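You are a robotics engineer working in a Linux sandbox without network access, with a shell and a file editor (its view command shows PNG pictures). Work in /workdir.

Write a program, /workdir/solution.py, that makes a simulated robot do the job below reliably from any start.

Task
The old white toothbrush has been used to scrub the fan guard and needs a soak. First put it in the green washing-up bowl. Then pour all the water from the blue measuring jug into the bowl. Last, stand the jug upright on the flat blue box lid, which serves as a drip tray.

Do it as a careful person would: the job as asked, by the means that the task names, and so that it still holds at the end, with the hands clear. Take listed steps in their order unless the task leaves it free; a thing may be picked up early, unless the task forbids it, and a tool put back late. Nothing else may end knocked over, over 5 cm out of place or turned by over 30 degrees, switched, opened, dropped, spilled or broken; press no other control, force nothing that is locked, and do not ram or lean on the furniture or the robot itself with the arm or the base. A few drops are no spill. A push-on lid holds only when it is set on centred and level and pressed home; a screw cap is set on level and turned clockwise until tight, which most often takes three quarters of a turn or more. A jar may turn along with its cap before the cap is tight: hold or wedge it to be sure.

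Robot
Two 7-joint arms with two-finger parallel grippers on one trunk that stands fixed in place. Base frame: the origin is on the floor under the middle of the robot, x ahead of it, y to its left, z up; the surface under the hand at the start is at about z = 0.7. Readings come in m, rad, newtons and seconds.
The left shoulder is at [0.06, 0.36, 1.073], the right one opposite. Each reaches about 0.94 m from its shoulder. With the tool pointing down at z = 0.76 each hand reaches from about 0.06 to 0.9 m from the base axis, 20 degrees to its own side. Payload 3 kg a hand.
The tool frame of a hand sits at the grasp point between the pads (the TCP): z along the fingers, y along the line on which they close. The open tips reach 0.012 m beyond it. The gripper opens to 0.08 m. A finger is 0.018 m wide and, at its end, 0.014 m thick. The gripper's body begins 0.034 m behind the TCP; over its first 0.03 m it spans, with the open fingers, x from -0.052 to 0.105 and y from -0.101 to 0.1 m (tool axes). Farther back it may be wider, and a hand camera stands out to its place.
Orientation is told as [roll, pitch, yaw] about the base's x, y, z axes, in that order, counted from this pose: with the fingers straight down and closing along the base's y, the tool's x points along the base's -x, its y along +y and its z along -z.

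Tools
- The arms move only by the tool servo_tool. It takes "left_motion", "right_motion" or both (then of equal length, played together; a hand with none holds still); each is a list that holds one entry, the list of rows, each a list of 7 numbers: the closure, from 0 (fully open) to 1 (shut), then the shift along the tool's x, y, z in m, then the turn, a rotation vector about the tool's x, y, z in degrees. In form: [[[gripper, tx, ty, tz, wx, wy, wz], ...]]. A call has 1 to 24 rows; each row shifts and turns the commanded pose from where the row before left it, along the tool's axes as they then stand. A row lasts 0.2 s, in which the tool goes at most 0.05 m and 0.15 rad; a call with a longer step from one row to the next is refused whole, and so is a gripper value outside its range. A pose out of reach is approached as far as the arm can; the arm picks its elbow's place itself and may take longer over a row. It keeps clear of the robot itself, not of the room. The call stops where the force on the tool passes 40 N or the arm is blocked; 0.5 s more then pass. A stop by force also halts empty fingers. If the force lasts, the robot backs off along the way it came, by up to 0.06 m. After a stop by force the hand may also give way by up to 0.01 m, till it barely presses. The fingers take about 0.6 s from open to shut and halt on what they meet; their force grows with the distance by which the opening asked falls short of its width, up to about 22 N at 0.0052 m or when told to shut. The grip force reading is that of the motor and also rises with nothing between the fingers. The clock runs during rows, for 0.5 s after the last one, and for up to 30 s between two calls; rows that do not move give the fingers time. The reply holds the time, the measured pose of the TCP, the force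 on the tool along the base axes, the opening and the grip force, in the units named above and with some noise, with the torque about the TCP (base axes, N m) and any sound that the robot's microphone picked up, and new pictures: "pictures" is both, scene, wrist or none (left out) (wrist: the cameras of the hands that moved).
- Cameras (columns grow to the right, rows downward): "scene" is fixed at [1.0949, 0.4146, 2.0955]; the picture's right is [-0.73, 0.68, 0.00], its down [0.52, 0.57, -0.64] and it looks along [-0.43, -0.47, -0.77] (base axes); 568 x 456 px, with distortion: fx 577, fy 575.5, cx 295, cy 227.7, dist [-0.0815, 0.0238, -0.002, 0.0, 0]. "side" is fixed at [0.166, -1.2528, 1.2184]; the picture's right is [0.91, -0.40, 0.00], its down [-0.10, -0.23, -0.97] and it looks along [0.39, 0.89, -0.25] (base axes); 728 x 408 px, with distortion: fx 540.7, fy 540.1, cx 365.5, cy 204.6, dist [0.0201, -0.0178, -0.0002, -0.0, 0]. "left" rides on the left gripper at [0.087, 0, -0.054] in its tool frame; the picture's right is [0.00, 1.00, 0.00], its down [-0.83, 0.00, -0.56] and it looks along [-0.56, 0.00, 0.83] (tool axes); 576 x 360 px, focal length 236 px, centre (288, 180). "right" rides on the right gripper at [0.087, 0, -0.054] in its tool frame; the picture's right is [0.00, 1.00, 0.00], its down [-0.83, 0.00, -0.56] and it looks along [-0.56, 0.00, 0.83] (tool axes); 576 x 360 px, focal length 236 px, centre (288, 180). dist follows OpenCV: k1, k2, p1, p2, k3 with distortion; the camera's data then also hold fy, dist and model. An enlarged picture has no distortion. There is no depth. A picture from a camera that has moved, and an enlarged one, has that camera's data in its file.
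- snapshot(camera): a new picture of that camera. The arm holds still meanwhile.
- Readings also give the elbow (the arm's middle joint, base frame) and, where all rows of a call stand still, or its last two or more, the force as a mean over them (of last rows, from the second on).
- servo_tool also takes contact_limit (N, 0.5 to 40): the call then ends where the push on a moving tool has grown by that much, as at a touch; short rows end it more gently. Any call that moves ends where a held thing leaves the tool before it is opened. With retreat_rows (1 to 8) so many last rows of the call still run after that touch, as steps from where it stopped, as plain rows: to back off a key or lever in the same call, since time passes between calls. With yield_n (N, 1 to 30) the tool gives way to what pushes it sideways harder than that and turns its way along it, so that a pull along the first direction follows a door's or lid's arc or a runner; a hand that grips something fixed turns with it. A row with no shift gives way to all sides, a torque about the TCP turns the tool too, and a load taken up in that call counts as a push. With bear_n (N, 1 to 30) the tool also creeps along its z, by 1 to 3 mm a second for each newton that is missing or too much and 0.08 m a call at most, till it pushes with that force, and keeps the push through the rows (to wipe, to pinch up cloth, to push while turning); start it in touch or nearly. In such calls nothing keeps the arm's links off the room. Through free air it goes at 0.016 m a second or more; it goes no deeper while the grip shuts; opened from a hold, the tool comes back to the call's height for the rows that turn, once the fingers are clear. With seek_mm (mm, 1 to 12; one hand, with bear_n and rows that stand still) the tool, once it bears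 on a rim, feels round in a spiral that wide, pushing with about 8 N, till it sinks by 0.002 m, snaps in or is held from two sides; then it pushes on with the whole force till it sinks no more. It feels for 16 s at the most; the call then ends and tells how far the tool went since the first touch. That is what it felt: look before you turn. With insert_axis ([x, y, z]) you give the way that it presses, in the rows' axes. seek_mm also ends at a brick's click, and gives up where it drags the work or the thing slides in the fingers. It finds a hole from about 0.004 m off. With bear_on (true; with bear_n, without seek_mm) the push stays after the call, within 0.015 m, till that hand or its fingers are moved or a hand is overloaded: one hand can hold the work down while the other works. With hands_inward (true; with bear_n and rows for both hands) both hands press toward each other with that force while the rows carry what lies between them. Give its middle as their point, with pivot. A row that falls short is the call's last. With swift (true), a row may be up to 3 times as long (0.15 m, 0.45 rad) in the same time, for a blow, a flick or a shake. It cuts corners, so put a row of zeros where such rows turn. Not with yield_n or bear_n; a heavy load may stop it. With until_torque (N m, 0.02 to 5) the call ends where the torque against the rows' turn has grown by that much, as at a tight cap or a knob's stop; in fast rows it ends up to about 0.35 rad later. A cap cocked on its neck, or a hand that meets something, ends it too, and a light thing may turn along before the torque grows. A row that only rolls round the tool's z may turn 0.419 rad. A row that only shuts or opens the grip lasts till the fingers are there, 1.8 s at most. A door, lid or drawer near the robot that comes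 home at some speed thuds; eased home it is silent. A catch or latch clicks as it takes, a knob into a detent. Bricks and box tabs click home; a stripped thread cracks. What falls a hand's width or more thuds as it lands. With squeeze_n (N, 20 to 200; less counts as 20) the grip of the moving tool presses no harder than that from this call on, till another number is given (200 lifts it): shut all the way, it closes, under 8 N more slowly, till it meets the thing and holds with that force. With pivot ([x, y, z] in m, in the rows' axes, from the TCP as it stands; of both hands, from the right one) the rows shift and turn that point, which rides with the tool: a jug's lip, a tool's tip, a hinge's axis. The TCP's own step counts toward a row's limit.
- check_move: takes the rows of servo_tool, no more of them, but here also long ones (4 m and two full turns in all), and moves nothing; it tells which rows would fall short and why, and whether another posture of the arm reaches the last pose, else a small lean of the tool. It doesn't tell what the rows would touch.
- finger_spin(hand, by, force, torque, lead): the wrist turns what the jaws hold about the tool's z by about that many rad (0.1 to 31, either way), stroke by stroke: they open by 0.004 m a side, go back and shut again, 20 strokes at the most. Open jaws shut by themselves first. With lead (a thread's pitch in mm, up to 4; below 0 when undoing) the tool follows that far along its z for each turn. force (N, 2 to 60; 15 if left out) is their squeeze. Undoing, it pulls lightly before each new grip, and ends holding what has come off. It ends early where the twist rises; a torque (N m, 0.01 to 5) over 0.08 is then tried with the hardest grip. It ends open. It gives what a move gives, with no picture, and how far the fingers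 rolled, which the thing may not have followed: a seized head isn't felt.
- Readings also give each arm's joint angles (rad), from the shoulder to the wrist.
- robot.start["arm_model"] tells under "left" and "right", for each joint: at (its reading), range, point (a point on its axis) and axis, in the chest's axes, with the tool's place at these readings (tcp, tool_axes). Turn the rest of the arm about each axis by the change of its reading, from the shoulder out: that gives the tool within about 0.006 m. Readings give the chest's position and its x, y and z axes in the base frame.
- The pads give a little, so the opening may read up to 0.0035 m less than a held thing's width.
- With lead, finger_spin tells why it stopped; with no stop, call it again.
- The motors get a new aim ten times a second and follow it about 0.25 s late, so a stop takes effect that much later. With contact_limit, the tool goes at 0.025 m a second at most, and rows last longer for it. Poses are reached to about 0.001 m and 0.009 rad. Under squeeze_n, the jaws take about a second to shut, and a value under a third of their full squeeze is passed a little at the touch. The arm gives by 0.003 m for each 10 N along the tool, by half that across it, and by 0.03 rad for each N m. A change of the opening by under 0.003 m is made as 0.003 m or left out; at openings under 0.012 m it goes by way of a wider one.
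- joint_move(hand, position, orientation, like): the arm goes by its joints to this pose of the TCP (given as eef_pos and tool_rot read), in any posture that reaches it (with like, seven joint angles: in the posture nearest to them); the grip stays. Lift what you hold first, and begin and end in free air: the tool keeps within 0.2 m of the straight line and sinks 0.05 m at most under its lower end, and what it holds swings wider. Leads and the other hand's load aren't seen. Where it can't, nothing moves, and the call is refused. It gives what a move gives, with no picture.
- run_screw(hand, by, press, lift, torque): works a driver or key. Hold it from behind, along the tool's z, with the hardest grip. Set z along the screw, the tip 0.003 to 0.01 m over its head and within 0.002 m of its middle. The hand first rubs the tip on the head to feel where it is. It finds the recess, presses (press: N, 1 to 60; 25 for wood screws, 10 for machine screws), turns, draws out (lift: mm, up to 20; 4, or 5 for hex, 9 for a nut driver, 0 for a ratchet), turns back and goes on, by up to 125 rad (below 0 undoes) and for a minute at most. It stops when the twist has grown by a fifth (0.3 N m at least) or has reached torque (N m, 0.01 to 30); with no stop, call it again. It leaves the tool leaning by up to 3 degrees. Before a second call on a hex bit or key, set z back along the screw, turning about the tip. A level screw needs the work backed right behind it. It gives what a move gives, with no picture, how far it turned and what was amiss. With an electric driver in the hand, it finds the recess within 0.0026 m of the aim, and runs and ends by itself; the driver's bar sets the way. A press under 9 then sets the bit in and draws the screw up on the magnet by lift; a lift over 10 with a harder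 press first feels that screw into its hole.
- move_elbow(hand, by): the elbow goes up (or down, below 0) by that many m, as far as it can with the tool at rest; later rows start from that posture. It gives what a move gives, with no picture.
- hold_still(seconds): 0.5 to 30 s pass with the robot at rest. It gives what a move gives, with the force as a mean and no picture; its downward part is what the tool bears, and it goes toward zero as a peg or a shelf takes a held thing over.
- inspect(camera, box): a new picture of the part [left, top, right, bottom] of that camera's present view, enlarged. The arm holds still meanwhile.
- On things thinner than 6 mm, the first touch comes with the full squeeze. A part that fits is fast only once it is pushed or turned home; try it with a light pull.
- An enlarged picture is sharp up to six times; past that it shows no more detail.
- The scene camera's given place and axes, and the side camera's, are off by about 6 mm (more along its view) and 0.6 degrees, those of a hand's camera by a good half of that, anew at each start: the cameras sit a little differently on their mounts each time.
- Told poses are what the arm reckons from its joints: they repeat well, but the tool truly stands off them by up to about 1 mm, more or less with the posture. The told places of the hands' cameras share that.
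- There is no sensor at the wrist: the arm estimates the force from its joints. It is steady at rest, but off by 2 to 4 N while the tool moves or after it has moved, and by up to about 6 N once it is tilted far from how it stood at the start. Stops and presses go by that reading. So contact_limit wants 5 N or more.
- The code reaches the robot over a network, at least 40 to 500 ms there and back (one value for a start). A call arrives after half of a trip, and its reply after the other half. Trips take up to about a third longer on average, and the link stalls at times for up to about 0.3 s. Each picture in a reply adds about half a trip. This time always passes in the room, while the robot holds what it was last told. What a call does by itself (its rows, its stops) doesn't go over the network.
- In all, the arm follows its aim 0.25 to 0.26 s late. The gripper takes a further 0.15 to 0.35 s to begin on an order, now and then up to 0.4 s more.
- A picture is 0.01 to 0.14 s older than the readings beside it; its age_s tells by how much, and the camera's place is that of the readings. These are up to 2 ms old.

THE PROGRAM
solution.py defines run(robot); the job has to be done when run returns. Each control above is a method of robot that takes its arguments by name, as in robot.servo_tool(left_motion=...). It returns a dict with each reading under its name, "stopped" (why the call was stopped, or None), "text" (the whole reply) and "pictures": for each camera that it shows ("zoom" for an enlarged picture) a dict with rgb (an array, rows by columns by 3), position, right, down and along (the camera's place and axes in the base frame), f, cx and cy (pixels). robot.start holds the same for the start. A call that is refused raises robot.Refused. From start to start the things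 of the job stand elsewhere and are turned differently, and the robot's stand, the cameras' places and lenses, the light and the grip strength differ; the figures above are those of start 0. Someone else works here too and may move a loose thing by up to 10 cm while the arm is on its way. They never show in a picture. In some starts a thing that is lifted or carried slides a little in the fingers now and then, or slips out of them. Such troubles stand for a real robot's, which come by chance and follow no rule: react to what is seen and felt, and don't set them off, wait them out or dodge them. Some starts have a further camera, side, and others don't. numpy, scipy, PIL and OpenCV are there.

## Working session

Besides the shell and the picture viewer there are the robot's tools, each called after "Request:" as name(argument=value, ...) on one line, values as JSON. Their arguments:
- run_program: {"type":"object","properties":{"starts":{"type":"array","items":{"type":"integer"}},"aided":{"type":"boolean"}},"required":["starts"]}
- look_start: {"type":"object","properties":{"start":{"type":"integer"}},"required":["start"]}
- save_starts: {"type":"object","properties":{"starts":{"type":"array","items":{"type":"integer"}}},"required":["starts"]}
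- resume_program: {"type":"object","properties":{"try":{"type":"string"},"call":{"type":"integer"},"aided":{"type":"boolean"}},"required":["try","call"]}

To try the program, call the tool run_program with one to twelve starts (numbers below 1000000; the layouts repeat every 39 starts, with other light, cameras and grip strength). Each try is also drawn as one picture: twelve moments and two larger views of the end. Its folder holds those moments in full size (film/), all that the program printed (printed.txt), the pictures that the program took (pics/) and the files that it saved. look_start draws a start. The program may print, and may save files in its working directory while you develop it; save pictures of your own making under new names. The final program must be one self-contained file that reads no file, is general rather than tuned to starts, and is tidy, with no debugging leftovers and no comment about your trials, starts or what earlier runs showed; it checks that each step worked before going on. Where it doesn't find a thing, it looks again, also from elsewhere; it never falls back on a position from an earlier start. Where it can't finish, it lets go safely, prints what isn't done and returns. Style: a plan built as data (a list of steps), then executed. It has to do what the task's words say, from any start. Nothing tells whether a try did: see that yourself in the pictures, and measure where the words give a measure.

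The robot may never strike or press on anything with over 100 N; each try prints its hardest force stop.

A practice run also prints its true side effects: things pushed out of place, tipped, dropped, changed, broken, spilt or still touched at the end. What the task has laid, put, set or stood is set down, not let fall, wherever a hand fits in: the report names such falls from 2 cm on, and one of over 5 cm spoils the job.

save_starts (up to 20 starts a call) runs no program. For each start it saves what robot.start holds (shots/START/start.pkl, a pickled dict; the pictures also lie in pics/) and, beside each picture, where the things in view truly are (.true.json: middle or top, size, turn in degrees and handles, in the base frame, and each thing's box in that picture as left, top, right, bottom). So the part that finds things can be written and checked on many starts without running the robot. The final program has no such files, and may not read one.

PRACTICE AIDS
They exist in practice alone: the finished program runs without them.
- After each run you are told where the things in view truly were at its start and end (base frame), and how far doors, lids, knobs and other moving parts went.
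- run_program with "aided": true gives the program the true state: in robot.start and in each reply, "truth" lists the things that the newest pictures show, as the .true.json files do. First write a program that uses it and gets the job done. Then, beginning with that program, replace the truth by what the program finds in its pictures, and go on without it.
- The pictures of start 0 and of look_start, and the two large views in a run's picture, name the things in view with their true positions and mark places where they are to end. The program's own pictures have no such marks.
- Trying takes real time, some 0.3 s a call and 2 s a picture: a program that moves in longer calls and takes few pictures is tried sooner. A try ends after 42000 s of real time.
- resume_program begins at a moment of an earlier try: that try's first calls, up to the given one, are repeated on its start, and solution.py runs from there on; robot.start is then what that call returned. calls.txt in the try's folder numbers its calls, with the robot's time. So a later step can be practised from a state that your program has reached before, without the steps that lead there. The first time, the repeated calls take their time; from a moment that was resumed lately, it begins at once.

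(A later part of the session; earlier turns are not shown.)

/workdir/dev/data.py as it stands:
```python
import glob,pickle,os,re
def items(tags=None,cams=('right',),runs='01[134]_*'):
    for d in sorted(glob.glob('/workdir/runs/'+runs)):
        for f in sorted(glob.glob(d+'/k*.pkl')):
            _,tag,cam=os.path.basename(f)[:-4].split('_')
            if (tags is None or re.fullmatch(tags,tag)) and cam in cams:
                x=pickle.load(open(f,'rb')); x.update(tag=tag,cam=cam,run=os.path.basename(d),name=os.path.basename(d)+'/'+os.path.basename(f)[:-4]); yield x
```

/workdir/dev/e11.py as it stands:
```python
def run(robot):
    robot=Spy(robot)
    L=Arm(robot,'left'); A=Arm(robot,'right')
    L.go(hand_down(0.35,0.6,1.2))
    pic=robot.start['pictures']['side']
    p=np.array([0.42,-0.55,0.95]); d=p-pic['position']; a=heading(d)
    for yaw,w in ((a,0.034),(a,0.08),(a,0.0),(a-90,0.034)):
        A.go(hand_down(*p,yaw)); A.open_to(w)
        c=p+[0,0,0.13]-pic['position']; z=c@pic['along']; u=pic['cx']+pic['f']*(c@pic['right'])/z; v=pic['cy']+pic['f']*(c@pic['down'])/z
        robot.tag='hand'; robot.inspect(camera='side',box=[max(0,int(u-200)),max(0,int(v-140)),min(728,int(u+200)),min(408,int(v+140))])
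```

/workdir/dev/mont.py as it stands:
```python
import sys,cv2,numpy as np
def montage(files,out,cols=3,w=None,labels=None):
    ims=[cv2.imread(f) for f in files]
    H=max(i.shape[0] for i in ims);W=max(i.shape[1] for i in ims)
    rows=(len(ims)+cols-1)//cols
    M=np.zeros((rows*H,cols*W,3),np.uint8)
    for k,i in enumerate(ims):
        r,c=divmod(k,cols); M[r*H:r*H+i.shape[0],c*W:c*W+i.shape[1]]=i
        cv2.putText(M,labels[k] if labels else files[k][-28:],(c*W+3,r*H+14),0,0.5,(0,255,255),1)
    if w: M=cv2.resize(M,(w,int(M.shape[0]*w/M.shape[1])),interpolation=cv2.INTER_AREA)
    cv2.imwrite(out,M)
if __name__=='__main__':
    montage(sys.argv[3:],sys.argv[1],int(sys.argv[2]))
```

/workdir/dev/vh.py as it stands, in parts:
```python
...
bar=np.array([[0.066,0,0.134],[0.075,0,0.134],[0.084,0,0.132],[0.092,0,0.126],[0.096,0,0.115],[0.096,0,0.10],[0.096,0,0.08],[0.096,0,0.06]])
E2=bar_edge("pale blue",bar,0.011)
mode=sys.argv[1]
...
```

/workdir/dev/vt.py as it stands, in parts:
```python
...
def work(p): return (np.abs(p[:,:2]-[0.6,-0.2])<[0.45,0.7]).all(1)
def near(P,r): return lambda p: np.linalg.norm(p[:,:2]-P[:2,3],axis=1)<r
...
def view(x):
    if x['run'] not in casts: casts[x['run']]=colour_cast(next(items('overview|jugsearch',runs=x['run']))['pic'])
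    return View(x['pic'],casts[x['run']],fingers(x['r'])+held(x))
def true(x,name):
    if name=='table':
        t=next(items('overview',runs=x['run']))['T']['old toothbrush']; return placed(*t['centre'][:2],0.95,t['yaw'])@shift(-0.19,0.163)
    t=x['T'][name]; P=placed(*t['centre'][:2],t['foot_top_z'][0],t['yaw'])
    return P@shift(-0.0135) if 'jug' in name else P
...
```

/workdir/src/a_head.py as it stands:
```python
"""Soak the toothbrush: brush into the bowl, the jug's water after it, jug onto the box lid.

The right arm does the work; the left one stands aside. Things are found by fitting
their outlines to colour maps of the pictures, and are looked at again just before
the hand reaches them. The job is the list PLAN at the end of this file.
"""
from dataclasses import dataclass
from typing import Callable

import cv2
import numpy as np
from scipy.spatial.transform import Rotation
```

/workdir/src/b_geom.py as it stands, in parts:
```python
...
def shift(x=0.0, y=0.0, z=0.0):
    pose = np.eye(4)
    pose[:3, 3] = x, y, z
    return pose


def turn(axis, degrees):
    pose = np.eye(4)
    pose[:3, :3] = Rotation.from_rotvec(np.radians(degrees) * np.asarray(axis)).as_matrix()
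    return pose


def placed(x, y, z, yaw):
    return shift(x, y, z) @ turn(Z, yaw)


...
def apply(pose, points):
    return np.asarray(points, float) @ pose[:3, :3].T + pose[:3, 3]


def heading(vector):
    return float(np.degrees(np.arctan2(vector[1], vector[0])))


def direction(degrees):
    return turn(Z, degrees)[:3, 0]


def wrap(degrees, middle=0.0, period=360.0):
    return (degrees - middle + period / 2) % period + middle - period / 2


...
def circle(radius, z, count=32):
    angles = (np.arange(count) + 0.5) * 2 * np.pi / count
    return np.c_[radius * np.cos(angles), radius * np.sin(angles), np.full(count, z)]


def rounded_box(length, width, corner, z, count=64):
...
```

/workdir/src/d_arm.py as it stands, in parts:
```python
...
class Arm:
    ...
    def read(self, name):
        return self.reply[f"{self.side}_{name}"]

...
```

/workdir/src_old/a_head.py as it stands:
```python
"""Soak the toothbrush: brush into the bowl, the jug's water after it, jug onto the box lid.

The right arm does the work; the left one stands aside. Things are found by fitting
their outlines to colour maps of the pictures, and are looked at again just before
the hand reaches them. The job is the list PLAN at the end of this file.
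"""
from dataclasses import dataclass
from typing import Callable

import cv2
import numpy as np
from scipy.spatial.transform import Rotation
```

```bash
cd /workdir; cat > src/c_vision.py <<'EOF'
# ---------------------------------------------------------------- the things

BENCH_Z = 0.70
TABLE_Z = BENCH_Z + 0.25                            # the pink lap table that stands on the bench
LID_Z = BENCH_Z + 0.02
BOWL_FLOOR_Z, BOWL_RIM_Z = BENCH_Z + 0.004, BENCH_Z + 0.15
JUG_HEIGHT, JUG_RADIUS, JUG_FOOT_RADIUS = 0.145, 0.059, 0.05
JUG_LIP = np.array([-0.072, 0.0, JUG_HEIGHT])       # the jug's x points to its handle
BRUSH_RADIUS = 0.0055                               # the brush's x points to its tail


@dataclass
class Patch:
    """A large thing of one colour, known by the shape of its top."""
    colour: str
    border: np.ndarray
    needed: float                                   # the least match that counts as seen


@dataclass
class Edge:
    """Points on the border of a coloured part, with the way out of it at each."""
    colour: str
    points: np.ndarray
    normals: np.ndarray
    depth: float = 1.0                              # how far the part goes on inward


@dataclass
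class Outline:
    """A small thing, known by its edges. Its fit begins with a tolerance of `coarse` and ends at `fine`."""
    edges: list
    anchor: tuple                                   # a point of it that has the first edge's colour
    coarse: float
    fine: float
    needed: float


def loop_edge(colour, points):
    tangents = np.roll(points, -1, 0) - np.roll(points, 1, 0)
    return Edge(colour, points, np.cross(tangents / np.linalg.norm(tangents, axis=1, keepdims=True), Z))


def bar_edge(colour, spine, half_width):
    normals = np.repeat([Y, -Y], len(spine), 0)
    return Edge(colour, np.vstack([spine, spine]) + half_width * normals, normals, half_width / 2)


def jug_rim():
    points = circle(JUG_RADIUS, JUG_HEIGHT, 48)
    off_lip = np.abs(np.arctan2(points[:, 1], -points[:, 0]))
    points[:, :2] /= np.cos(np.maximum(np.arccos(JUG_RADIUS / -JUG_LIP[0]) - off_lip, 0))[:, None]
    return points


def brush_outline(roll):
    """The brush on its back (roll 0) or on either side (90, -90)."""
    lying = shift(z=BRUSH_RADIUS) @ turn(X, roll)

    def bar(colour, start, end, z, half_width):
        return bar_edge(colour, apply(lying, np.linspace([start, 0, z], [end, 0, z], 4)), half_width)

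    def ends(colour, start, end, z):
        return Edge(colour, apply(lying, [[start, 0, z], [end, 0, z]]), np.array([2 * X, -2 * X]))

    edges = [bar("white", 0.04, 0.075, 0, 0.0055), bar("dark", -0.07, -0.086, 0.018, 0.0055)]
    if roll:
        edges += [bar("white", 0.025, -0.01, -0.001, 0.004), bar("white", -0.04, -0.085, 0.011, 0.002),
                  ends("dark", -0.065, -0.092, 0.018)]
    else:
        edges += [bar("orange", 0.018, -0.003, 0.003, 0.005), bar("white", -0.038, -0.058, 0.011, 0.003),
                  ends("orange", 0.028, -0.02, 0.005)]
    return Outline(edges, (0.055, 0, BRUSH_RADIUS), 0.005, 0.003, 0.7 if roll else 0.55)


BOWL = Patch("green", rounded_box(0.36, 0.32, 0.085, BOWL_RIM_Z), 0.7)
LID = Patch("blue", rounded_box(0.40, 0.29, 0.045, LID_Z), 0.7)
TABLE = Patch("pink", rounded_box(0.54, 0.39, 0.03, TABLE_Z), 0.2)
JUG_HANDLE = bar_edge("pale blue", np.linspace([0.068, 0, 0.133], [0.09, 0, 0.131], 6), 0.011)
JUG = Outline([loop_edge("pale blue", jug_rim()), JUG_HANDLE], (0, 0, JUG_HEIGHT), 0.015, 0.002, 0.35)
JUG_FOOT = Outline([loop_edge("pale blue", circle(0.048, 0.003))], (0, 0, 0), 0.012, 0.004, 0.25)
BRUSHES = [brush_outline(roll) for roll in (0, 90, -90)]


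# ---------------------------------------------------------------- seeing

def ramp(values, low, high):
    return np.clip((values - low) / (high - low), 0, 1)


def log_colours(picture):
    return np.log(cv2.GaussianBlur(picture["rgb"].astype(np.float32), (0, 0), 0.7) + 6)


def colour_cast(picture):
    """The tint of the grey and beige surfaces that fill most of a view of the bench."""
    logs = log_colours(picture).reshape(-1, 3)
    level = logs.mean(1)
    tints = (logs - level[:, None])[level > np.median(level) - 0.5]
    cast = np.median(tints, 0)
    for _ in range(3):
        cast = np.median(tints[np.abs(tints - cast).max(1) < 0.08], 0)
    return cast


class View:
    """A hand camera's picture as maps of how much each pixel has of each colour."""

    def __init__(self, picture, cast, hidden):
        self.position = np.array(picture["position"], float)
        lens = np.array([[picture["f"], 0, picture["cx"]], [0, picture["f"], picture["cy"]], [0, 0, 1]])
        self.projection = lens @ np.array([picture["right"], picture["down"], picture["along"]])
        logs = log_colours(picture) - cast
        red, green, blue = logs.transpose(2, 0, 1)
        maps = {"green": ramp(green - red, 0.28, 0.45) * ramp(blue - green, 0.15, 0.05),
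                "blue": ramp(blue - green, 0.22, 0.34) * ramp(blue - red, 0.25, 0.4),
                "pink": ramp(red - green, 0.4, 0.7) * ramp(blue - green, 0.15, 0.3),
                "orange": ramp(red - green, 0.15, 0.35) * ramp(green - blue, 0.25, 0.6),
                "white": 2 * logs.min(2) - ramp(logs.max(2) - logs.min(2), 0.25, 0.6)}
        maps["dark"] = -2 * logs.max(2) - maps["green"]
        solid = cv2.dilate(np.maximum(maps["green"], maps["blue"]), np.ones((3, 3)))
        maps["pale blue"] = ramp(blue - red, 0.02, 0.26) * ramp(blue - green, -0.03, 0.05) * (1 - solid)
        blind = np.zeros(red.shape, np.uint8)
        for points in hidden:
            cv2.fillConvexPoly(blind, cv2.convexHull(self.pixels(points).astype(np.int32)), 1)
        self.maps = {name: np.where(blind, np.nan, values).astype(np.float32) for name, values in maps.items()}

    def pixels(self, points):
        image = (points - self.position) @ self.projection.T
        return (image[..., :2] / np.maximum(image[..., 2:], 1e-4)).astype(np.float32)

    def sample(self, colour, points):
        """The colour's values at a grid of points; NaN where they are out of view."""
        return cv2.remap(self.maps[colour], self.pixels(points), None, cv2.INTER_LINEAR, borderValue=np.nan)

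    def find_patch(self, patch, last=None):
        """The place where the patch covers most of its colour, or None. Of like places, the nearest to the last."""
        cell, half = 0.005, 70
        x, y = np.meshgrid(np.arange(0, 1.35, cell), np.arange(-1.0, 0.6, cell))
        colour = self.sample(patch.colour, np.dstack([x, y, np.full_like(x, patch.border[0, 2])]))
        votes = np.nan_to_num(colour - patch.needed / 2)
        last_yaw, distance = (0, 0) if last is None else (heading(last[:3, 0]), np.hypot(x - last[0, 3], y - last[1, 3]))
        tried = []
        for swing in range(-90, 90, 2):
            stencil = np.zeros((2 * half + 1, 2 * half + 1), np.float32)
            corners = apply(turn(Z, last_yaw + swing), patch.border)[:, :2] / cell + half
            cv2.fillConvexPoly(stencil, np.round(corners).astype(np.int32), 1)
            scores = area_sums(votes, stencil) - 400 * distance - 0.2 * abs(swing)
            tried.append((scores.max(), scores.argmax(), last_yaw + swing, stencil))
        _, index, yaw, stencil = max(tried, key=lambda entry: entry[0])
        coloured, seen = (area_sums(values, stencil).flat[index] for values in (np.nan_to_num(colour), np.isfinite(colour)))
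        self.score = coloured / max(seen, 0.25 * stencil.sum()), seen / stencil.sum()
        return placed(x.flat[index], y.flat[index], 0, yaw) if coloured > patch.needed * max(seen, 0.25 * stencil.sum()) else None

    def spots(self, colour, z):
        """Where the pixels that stand out in this colour lie on the level z."""
        values = self.maps[colour]
        if colour == "white":
            values = values - cv2.blur(np.nan_to_num(values, nan=np.nanmean(values)), (41, 41))
        rows, columns = np.nonzero(values > 0.5)
        rays = np.c_[columns, rows, np.ones(len(rows))] @ np.linalg.inv(self.projection).T
        rays = rays[rays[:, 2] < -0.3]
        return self.position + rays * ((z - self.position[2]) / rays[:, 2:])

    def match(self, outline, z, places, tolerance):
        """For each place (x, y, yaw in rad) on the level z: the contrast along the outline, from 0 to 1."""
        cos, sin = np.cos(places[:, 2:]), np.sin(places[:, 2:])
        scores = []
        for edge in outline.edges:
            x, y, up = np.vstack([edge.points - min(tolerance, edge.depth) * edge.normals,
                                  edge.points + tolerance * edge.normals]).T
            points = np.dstack([places[:, :1] + cos * x - sin * y, places[:, 1:2] + sin * x + cos * y, z + up + 0 * cos])
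            inside, outside = np.split(self.sample(edge.colour, points), 2, 1)
            scores.append(np.nan_to_num(np.clip(inside - outside, 0, 1)).mean(1))
        return np.exp(np.log(np.add(scores, 0.03)).mean(0)) - 0.03

    def fit(self, outline, z, area):
        """The outline's best pose on the level z within an area, and by how much it passes the match needed."""
        spots = self.spots(outline.edges[0].colour, z + outline.anchor[2])
        spots = spots[area(spots)]
        if not len(spots):
            return -1.0, None
        chance = np.random.default_rng(0)
        yaws = chance.uniform(-np.pi, np.pi, int(300 / outline.coarse))
        seeds = np.c_[chance.choice(spots[:, :2], len(yaws)) - outline.anchor[0] * np.c_[np.cos(yaws), np.sin(yaws)], yaws]
        scores = np.concatenate([self.match(outline, z, part, outline.coarse) for part in np.array_split(seeds, 6)])
        places = seeds[np.argsort(-scores)[:48]]
        for tolerance in np.r_[np.geomspace(outline.coarse, outline.fine, 10), [outline.fine] * 4]:
            steps = chance.standard_t(2, (len(places), 20, 3)) * 0.35 * tolerance * [1, 1, 15]
            steps[:, 0] = 0
            tried = places[:, None] + steps
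            scores = self.match(outline, z, tried.reshape(-1, 3), tolerance).reshape(len(places), -1)
            places = tried[np.arange(len(places)), scores.argmax(1)]
        x, y, yaw = best = places[scores.max(1).argmax()]
        return self.match(outline, z, best[None], 1.5 * outline.fine)[0] - outline.needed, placed(x, y, z, np.degrees(yaw))

    def find_outline(self, outlines, areas):
        """The best pose of any of the outlines in any of the (level, area) pairs, or None."""
        lead, pose = max((self.fit(outline, z, area) for outline in outlines for z, area in areas), key=lambda fit: fit[0])
        self.score = lead
        return pose if lead > 0 else None


def area_sums(values, stencil):
    return cv2.filter2D(values.astype(np.float32), -1, stencil, borderType=cv2.BORDER_CONSTANT)


EOF
cat > dev/vp.py <<'EOF'
from vt import *
what,tags=sys.argv[1:3]; runs=sys.argv[3] if len(sys.argv)>3 else '01[34]_*'
O,name={'bowl':(BOWL,'washing up bowl'),'lid':(LID,'box lid'),'table':(TABLE,'table')}[what]
res={}; bad=[]; rng=np.random.default_rng(1)
for x in items(tags,runs=runs):
    v=view(x); P=true(x,name); t=time.time()
    for last in ([None] if x['tag'] in('overview','tbsearch') else [P,shift(*direction(rng.uniform(0,360))*0.1)@P]):
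        s=v.find_patch(O,last); k=x['tag']+('' if last is None or last is P else '_moved')
        if s is None: print(x['name'],'none',v.score); continue
        d=np.linalg.inv(P)@s; e=d[0,3]*1000,d[1,3]*1000,wrap(heading(d[:3,0]),0,180)
        res.setdefault(k,[]).append((*e,*v.score,time.time()-t))
        if np.hypot(*e[:2])>30 or abs(e[2])>7: print(x['name'],k,np.round(e,1),np.round(v.score,2))
for k,r in res.items():
    r=np.array(r); print(k,len(r),'med',np.median(r[:,:3],0).round(1),'rms',np.sqrt((r[:,:3]**2).mean(0)).round(1),'max',np.abs(r[:,:3]).max(0).round(1),'fill',np.sort(r[:,3]).round(2)[[0,1,-1]],'seen',np.sort(r[:,4]).round(2)[[0,1,-1]],'t %.2f'%r[:,5].mean())
EOF
python dev/vp.py table 'overview|tbsearch' 2>&1 | tail -30;  python dev/vp.py bowl 'overview|bowl112|bowl93|inbowl|overbowl' 2>&1 | tail -30;  python dev/vp.py lid 'overview|lid19|lid4|done' 2>&1 | tail -20
```

```text
013_start2/k03_tbsearch_right tbsearch [52.8  1.6 -1. ] [0.24 0.85]
013_start20/k00_overview_right overview [61.4 -4.2 -1. ] [0.27 0.84]
014_start13/k00_overview_right overview [36.9  3.  -1. ] [0.26 0.79]
014_start13/k03_tbsearch_right tbsearch [46.8  2.1 -1. ] [0.29 0.72]
014_start15/k00_overview_right overview [52.  -8.4 -1. ] [0.31 0.85]
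014_start16/k00_overview_right overview [ 25.7 -21.1   1. ] [0.24 0.87]
014_start21/k00_overview_right overview [36. -7.  1.] [0.27 0.81]
014_start22/k00_overview_right overview [46.4 -2.9 -1. ] [0.27 0.89]
014_start4/k03_tbsearch_right tbsearch [41.9  2.5 -1. ] [0.22 0.82]
014_start5/k03_tbsearch_right tbsearch [46.4 -2.9 -1. ] [0.22 0.83]
014_start8/k03_tbsearch_right tbsearch [36.4 -2.  -1. ] [0.26 0.77]
014_start8/k07_tbsearch_right tbsearch [36.4 -2.  -1. ] [0.3  0.79]
overview 12 med [26.4 -7.7 -2. ] rms [33.6 10.5  2.5] max [61.4 21.1  5. ] fill [0.24 0.24 0.31] seen [0.7  0.72 0.89] t 0.51
tbsearch 15 med [16.1 -3.6 -1. ] rms [29.4  6.1  2.4] max [52.8 14.8  5. ] fill [0.22 0.22 0.34] seen [0.72 0.73 0.85] t 0.51
014_start11/k08_bowl93_right bowl93_moved [30.  5. -2.] [0.81 0.58]
014_start11/k14_overbowl_right overbowl [-15.  -5.   8.] [0.74 0.22]
014_start11/k14_overbowl_right overbowl_moved [-20. -35. -18.] [0.73 0.2 ]
014_start15/k22_overbowl_right overbowl_moved [  5.  45. -16.] [0.76 0.22]
014_start16/k13_bowl93_right bowl93_moved [ 30. -10.  -2.] [0.84 0.57]
014_start16/k19_overbowl_right overbowl_moved [-15. -35. -18.] [0.73 0.2 ]
014_start22/k14_overbowl_right none (np.float32(0.68399715), np.float32(0.20013523))
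014_start4/k08_bowl93_right bowl93_moved [ 30. -15.  -2.] [0.84 0.57]
014_start4/k14_overbowl_right overbowl_moved [-0. 20. -8.] [0.88 0.33]
overview 12 med [-0.  0.  0.] rms [5.  5.2 1.4] max [10. 10.  4.] fill [0.92 0.93 0.98] seen [0.79 0.81 1.  ] t 0.44
bowl112 11 med [5. 0. 0.] rms [7.8 3.4 0.9] max [15.  5.  2.] fill [0.81 0.82 0.87] seen [0.79 0.8  0.83] t 0.46
bowl112_moved 11 med [5. 0. 0.] rms [8.5 3.9 0.9] max [15.   6.5  2. ] fill [0.82 0.82 0.87] seen [0.79 0.79 0.83] t 0.92
bowl93 11 med [20. -5. -2.] rms [20.3  6.6  2.8] max [30. 10.  4.] fill [0.81 0.83 0.9 ] seen [0.58 0.58 0.61] t 0.46
bowl93_moved 11 med [20. -5. -2.] rms [22.4  8.   2.2] max [30. 15.  4.] fill [0.81 0.84 0.9 ] seen [0.57 0.57 0.61] t 0.91
inbowl 11 med [10. -5. -4.] rms [13.4  5.3  3.2] max [25. 10.  4.] fill [0.86 0.87 0.96] seen [0.58 0.59 0.6 ] t 0.45
inbowl_moved 11 med [13.8 -5.  -2. ] rms [14.9  7.5  2.4] max [25. 15.  4.] fill [0.86 0.88 0.96] seen [0.58 0.58 0.6 ] t 0.90
overbowl 11 med [-0.  0. -4.] rms [6.2 8.7 4.4] max [15. 15.  8.] fill [0.7  0.74 0.94] seen [0.21 0.22 0.35] t 0.45
overbowl_moved 10 med [-2.5  3.1 -5. ] rms [ 9.2 22.7 10.4] max [20. 45. 18.] fill [0.73 0.73 0.94] seen [0.2  0.2  0.35] t 0.90
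014_start11/k17_lid19_right lid19_moved [-72.2  -2.8   4. ] [0.76 0.23]
014_start11/k19_lid4_right none (np.float32(0.4887782), np.float32(0.15993159))
014_start11/k19_lid4_right none (np.float32(0.4887782), np.float32(0.15993159))
014_start16/k22_lid19_right lid19_moved [37.4 -4.7 -2. ] [0.75 0.22]
014_start16/k24_lid4_right none (np.float32(0.5005731), np.float32(0.15230802))
014_start16/k24_lid4_right none (np.float32(0.4951199), np.float32(0.14954264))
014_start22/k19_lid4_right lid4_moved [-13.8  84.   10. ] [0.78 0.25]
014_start5/k19_lid4_right none (np.float32(0.5459689), np.float32(0.16047803))
014_start5/k19_lid4_right none (np.float32(0.5454349), np.float32(0.16026461))
overview 12 med [1.6 2.  0.5] rms [6.5 5.5 1. ] max [14.1  9.6  2. ] fill [0.89 0.92 0.99] seen [0.52 0.6  1.  ] t 0.47
lid19 11 med [ 1.  -0.6  0. ] rms [3.  5.  2.2] max [ 5.3 10.   4. ] fill [0.75 0.76 0.97] seen [0.22 0.22 0.53] t 0.49
lid19_moved 11 med [ 1.  -1.2  0. ] rms [26.3  6.   1.9] max [72.2 11.   4. ] fill [0.75 0.76 0.97] seen [0.22 0.23 0.53] t 0.97
lid4 8 med [ 1.  -0.8  0. ] rms [2.9 6.8 2. ] max [ 5.3 14.9  4. ] fill [0.81 0.83 0.97] seen [0.24 0.24 0.42] t 0.50
lid4_moved 8 med [0.7 2.2 0. ] rms [ 6.  30.7  3.8] max [13.8 84.  10. ] fill [0.78 0.83 0.97] seen [0.24 0.25 0.42] t 0.99
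done 11 med [ 0.4 -1.7  0. ] rms [5.  3.6 0.6] max [8.1 6.1 2. ] fill [0.85 0.85 0.92] seen [0.76 0.76 0.89] t 0.49
done_moved 11 med [ 0.4 -1.2  0. ] rms [4.7 3.6 0.6] max [7.  6.2 2. ] fill [0.85 0.85 0.92] seen [0.76 0.76 0.89] t 0.98
```

```bash
cd /workdir; cat > dev/vr.py <<'EOF'
from vt import *
from mont import montage
out=[]
for what,tag,run in [('table','overview','014_start16'),('table','tbsearch','014_start4'),('table','tbsearch','013_start2'),('bowl','bowl112','014_start11'),('bowl','bowl93','014_start11'),('bowl','overbowl','014_start11'),('lid','lid19','014_start11'),('lid','overview','014_start11')]:
    O,name={'bowl':(BOWL,'washing up bowl'),'lid':(LID,'box lid'),'table':(TABLE,'table')}[what]
    x=next(items(tag,runs=run)); v=view(x); P=true(x,name); P[2,3]=0
    a,b=np.meshgrid(np.arange(-0.35,0.35,0.002),np.arange(-0.3,0.3,0.002))
    c=v.sample(O.colour,apply(P,np.dstack([a,b,0*a+O.border[0,2]])))
    im=np.dstack([np.nan_to_num(c)*255]*3).astype(np.uint8); im[np.isnan(c)]=(90,40,0)
    cv2.polylines(im,[((O.border[:,:2]+[0.35,0.3])/0.002).astype(np.int32)],True,(0,0,255))
    f=f'/tmp/{what}_{tag}_{run[-2:]}.png'; cv2.imwrite(f,im); out.append(f)
montage(out,'/workdir/dev/m1.png',4)
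EOF
python dev/vr.py
```

```text
(no output)
```

View /workdir/dev/m1.png

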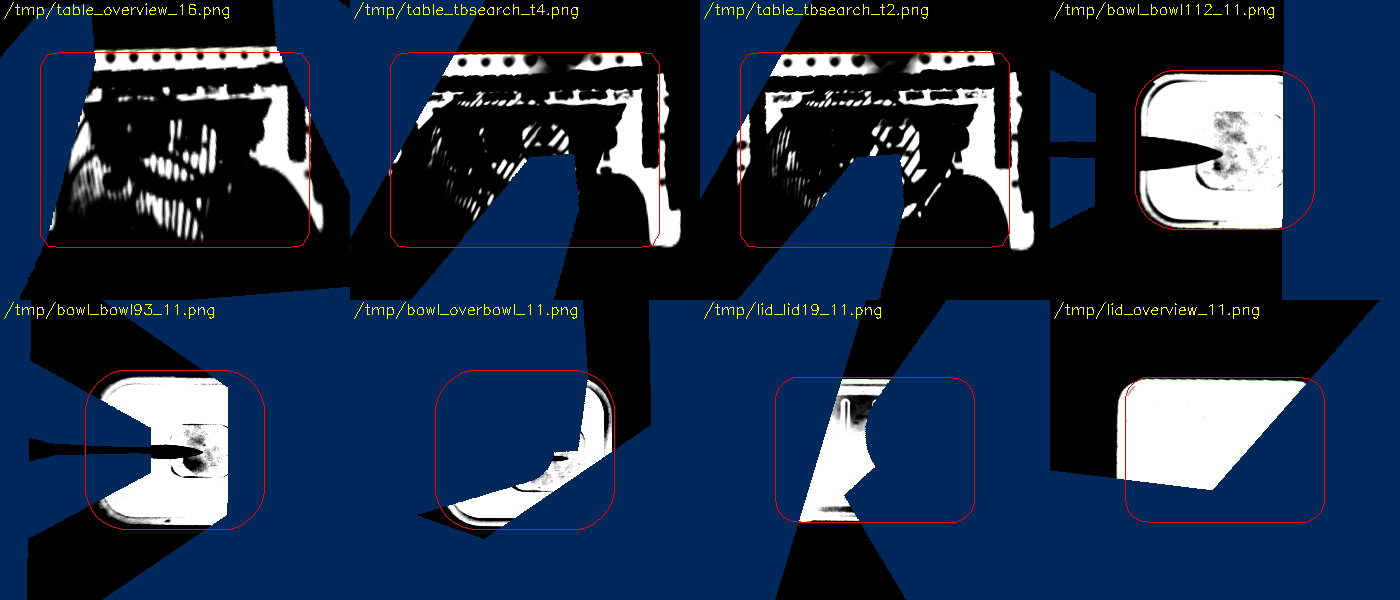

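```bash
cd /workdir; python - <<'EOF'
s=open('src/c_vision.py').read()
s=s.replace('ramp(green - red, 0.28, 0.45)','ramp(green - red, 0.18, 0.32)')
s=s.replace('rounded_box(0.36, 0.32, 0.085, BOWL_RIM_Z), 0.7)','rounded_box(0.36, 0.32, 0.085, BOWL_RIM_Z - 0.005), 0.6)')
s=s.replace('rounded_box(0.40, 0.29, 0.045, LID_Z), 0.7)','rounded_box(0.40, 0.29, 0.045, LID_Z - 0.008), 0.6)')
s=s.replace('rounded_box(0.54, 0.39, 0.03, TABLE_Z), 0.2)','rounded_box(0.59, 0.39, 0.03, TABLE_Z), 0.12)')
s=s.replace('0.25 * stencil.sum()','0.15 * stencil.sum()')
open('src/c_vision.py','w').write(s)
EOF
python dev/vp.py table 'overview|tbsearch' 2>&1 | tail -30 | grep -v '^01';  python dev/vp.py bowl 'overview|bowl112|bowl93|inbowl|overbowl' 2>&1 | tail -30;  python dev/vp.py lid 'overview|lid19|lid4|done' 2>&1 | tail -20
cat > dev/vo.py <<'EOF'
from vt import *
from mont import montage
what,tags=sys.argv[1:3]; runs=sys.argv[3] if len(sys.argv)>3 else '01[34]_*'
res={}; tables={}
for x in items(tags,runs=runs):
    v=view(x); t0=time.time(); far=0
    if what=='brush':
        P=true(x,'old toothbrush')
        if x['run'] not in tables: tables[x['run']]=view(next(items('tbsearch',runs=x['run']))).find_patch(TABLE)
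        T=tables[x['run']]; T=placed(*T[:2,3],0,wrap(heading(T[:3,0]),-90,180)); Ti=np.linalg.inv(T)
        def strip(p): q=apply(Ti,p); return (np.abs(q[:,0])<0.35)&(np.abs(q[:,1]+0.145)<0.08)
        def bench(p): q=apply(Ti,p); return work(p)&(q[:,1]<-0.13)
        areas=[(0.95,strip),(0.70,bench)]
        if x['tag'] in('tb100','tb40'): areas=[(round(P[2,3],2),near(P,0.2))]
        if x['tag']=='inbowl': areas=[(0.704,near(true(x,'washing up bowl'),0.14))]
        O=BRUSHES
        s=v.find_outline(O,areas); sc=v.score
        away=near(P@shift(0.055),0.06)
        far=max(l if (q is not None and np.linalg.norm(q[:3,3]-P[:3,3])>0.04) else -1 for l,q in [v.fit(o,z,lambda p:a(p)&~away(p)) for o in O for z,a in areas])
    else:
        P=true(x,'measuring jug'); O=[JUG if what=='jug' else JUG_FOOT]; z=0.7 if what=='jug' else 0.72
        a=work if x['tag'] in('overview','jugsearch') else near(P,0.2)
        s=v.find_outline(O,[(z,a)]); sc=v.score
        away=near(P,0.08); l,q=v.fit(O[0],z,lambda p:a(p)&~away(p)); far=l if q is not None and np.linalg.norm(q[:3,3]-P[:3,3])>0.03 else -1
    if s is None: print(x['name'],'none %.2f'%sc); continue
    d=np.linalg.inv(P)@s; e=d[0,3]*1000,d[1,3]*1000,heading(d[:3,0])*(what!='foot')
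    res.setdefault(x['tag'],[]).append((*e,sc,far,time.time()-t0))
    if np.hypot(*e[:2])>12 or abs(e[2])>7: print(x['name'],np.round(e,1),round(sc,2))
for k,r in res.items():
    r=np.array(r); print(k,len(r),'med',np.median(r[:,:3],0).round(1),'max',np.abs(r[:,:3]).max(0).round(1),'lead',np.sort(r[:,3]).round(2)[[0,1,len(r)//2,-1]],'false',np.sort(r[:,4]).round(2)[-3:],'t %.2f'%r[:,5].mean())
EOF
python dev/vo.py jug 'overview|jugsearch|jug200|jug60'; python dev/vo.py foot done; python dev/vo.py brush 'tbsearch|tb100|tb40|inbowl'
```

```text
overview 12 med [13.9 -5.  -1. ] rms [29.1  8.9  1. ] max [86.7 23.9  1. ] fill [0.24 0.24 0.31] seen [0.7  0.7  0.82] t 0.41
tbsearch 15 med [21.1 -0.8 -1. ] rms [20.   3.3  1. ] max [27.   6.2  1. ] fill [0.21 0.21 0.33] seen [0.69 0.73 0.83] t 0.41
overview 12 med [-0.   3.6  0. ] rms [4.9 4.8 1.1] max [10.  10.2  3. ] fill [0.97 0.97 1.  ] seen [0.81 0.83 1.  ] t 0.46
bowl112 11 med [-0.  0.  0.] rms [4.2 3.2 0.6] max [8.5 5.8 2. ] fill [0.87 0.87 0.9 ] seen [0.81 0.82 0.85] t 0.48
bowl112_moved 11 med [-0.  0.  0.] rms [4.2 3.5 0.6] max [8.5 5.8 2. ] fill [0.87 0.87 0.9 ] seen [0.81 0.82 0.85] t 0.94
bowl93 11 med [-0.  0.  0.] rms [8.1 3.7 1.7] max [19.7  5.8  4. ] fill [0.88 0.91 0.93] seen [0.61 0.62 0.64] t 0.47
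bowl93_moved 11 med [-1.7  0.   0. ] rms [8.3 4.  1.6] max [19.7  5.8  4. ] fill [0.88 0.91 0.93] seen [0.61 0.61 0.64] t 0.94
inbowl 11 med [-1.7  0.   0. ] rms [5.7 2.6 1.8] max [10.  5.  4.] fill [0.94 0.96 0.99] seen [0.61 0.62 0.63] t 0.48
inbowl_moved 11 med [-1.7  0.   0. ] rms [6.6 3.3 1.7] max [14.8  5.   4. ] fill [0.94 0.96 0.99] seen [0.61 0.62 0.64] t 0.95
overbowl 11 med [-0.  0.  0.] rms [4.  5.7 2.5] max [ 5.8 10.   6. ] fill [0.91 0.93 0.98] seen [0.22 0.23 0.36] t 0.48
overbowl_moved 11 med [-0.   1.9  0. ] rms [4.  7.4 2.3] max [ 5.8 15.   4. ] fill [0.92 0.93 0.98] seen [0.22 0.23 0.36] t 0.96
014_start11/k17_lid19_right lid19_moved [-82.1  -4.    2. ] [0.85 0.23]
014_start11/k19_lid4_right lid4_moved [33.2  0.1  0. ] [0.78 0.17]
014_start16/k22_lid19_right lid19_moved [37.4 -4.7 -2. ] [0.87 0.22]
014_start16/k24_lid4_right lid4_moved [37.4 -4.7 -2. ] [0.85 0.16]
overview 12 med [-1.1  0.6  0. ] rms [6.  3.7 0.8] max [12.6  6.5  1. ] fill [0.9  0.93 0.99] seen [0.54 0.62 1.  ] t 0.49
lid19 11 med [-0.2  0.1  0. ] rms [2.8 4.1 1.8] max [6.9 6.9 4. ] fill [0.85 0.85 0.99] seen [0.23 0.23 0.53] t 0.52
lid19_moved 11 med [ 0.6 -1.9 -0. ] rms [27.7  5.4  1.9] max [82.1 11.9  4. ] fill [0.85 0.85 0.99] seen [0.22 0.23 0.53] t 1.03
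lid4 11 med [0.3 0.6 0. ] rms [3.8 4.9 3. ] max [6.8 9.1 6. ] fill [0.78 0.83 0.98] seen [0.16 0.17 0.43] t 0.51
lid4_moved 11 med [1.1 4.7 0. ] rms [16.8  6.   2.8] max [37.4  9.1  6. ] fill [0.78 0.83 0.98] seen [0.16 0.17 0.43] t 1.02
done 11 med [ 1.  -0.9  0. ] rms [2.9 5.  0. ] max [7.1 7.9 0. ] fill [0.86 0.86 0.93] seen [0.78 0.79 0.9 ] t 0.51
done_moved 11 med [ 1.  -0.9  0. ] rms [2.9 5.  0. ] max [7.1 7.9 0. ] fill [0.86 0.86 0.93] seen [0.78 0.79 0.9 ] t 1.01
013_start2/k13_jug60_right none -0.01
013_start20/k13_jug60_right none -0.06
014_start21/k00_overview_right none -0.17
014_start21/k10_jugsearch_right none -0.12
014_start4/k12_jug60_right none -0.00
overview 11 med [0.9 0.7 0.1] max [5.9 5.8 1.2] lead [0.01 0.11 0.22 0.36] false [-0.14 -0.12 -0.08] t 0.39
jugsearch 10 med [0.4 0.  0.1] max [4.7 5.4 1. ] lead [0.04 0.14 0.22 0.41] false [-0.12 -0.1  -0.05] t 0.42
jug200 12 med [-1.8  0.6  0.1] max [4.2 3.6 1.5] lead [0.13 0.22 0.43 0.53] false [-0.17 -0.16 -0.1 ] t 0.39
jug60 9 med [ 1.2 -1.   0.2] max [4.7 4.2 3.7] lead [0.14 0.19 0.26 0.31] false [-0.15 -0.13 -0.11] t 0.43
done 11 med [ 1.4 -0.9  0. ] max [6.5 4.7 0. ] lead [0.18 0.18 0.24 0.32] false [-0.01  0.03  0.05] t 0.25
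014_start8/k07_tbsearch_right [10.  12.2 -0. ] 0.19
tbsearch 15 med [ 0.8 -1.9  0.1] max [10.  12.2  1.6] lead [0.19 0.29 0.4  0.43] false [0.05 0.06 0.07] t 4.25
tb100 15 med [2.8 0.4 0. ] max [7.1 5.1 1.1] lead [0.26 0.28 0.41 0.45] false [-0.06 -0.   -0.  ] t 2.07
tb40 14 med [ 5.2 -0.5 -0.3] max [8.9 4.9 0.7] lead [0.33 0.33 0.36 0.43] false [-0.09 -0.08 -0.05] t 1.94
inbowl 11 med [-0.1  0.6 -0.6] max [6.8 4.7 1.2] lead [0.42 0.43 0.44 0.45] false [-0.15 -0.13 -0.11] t 2.20
```

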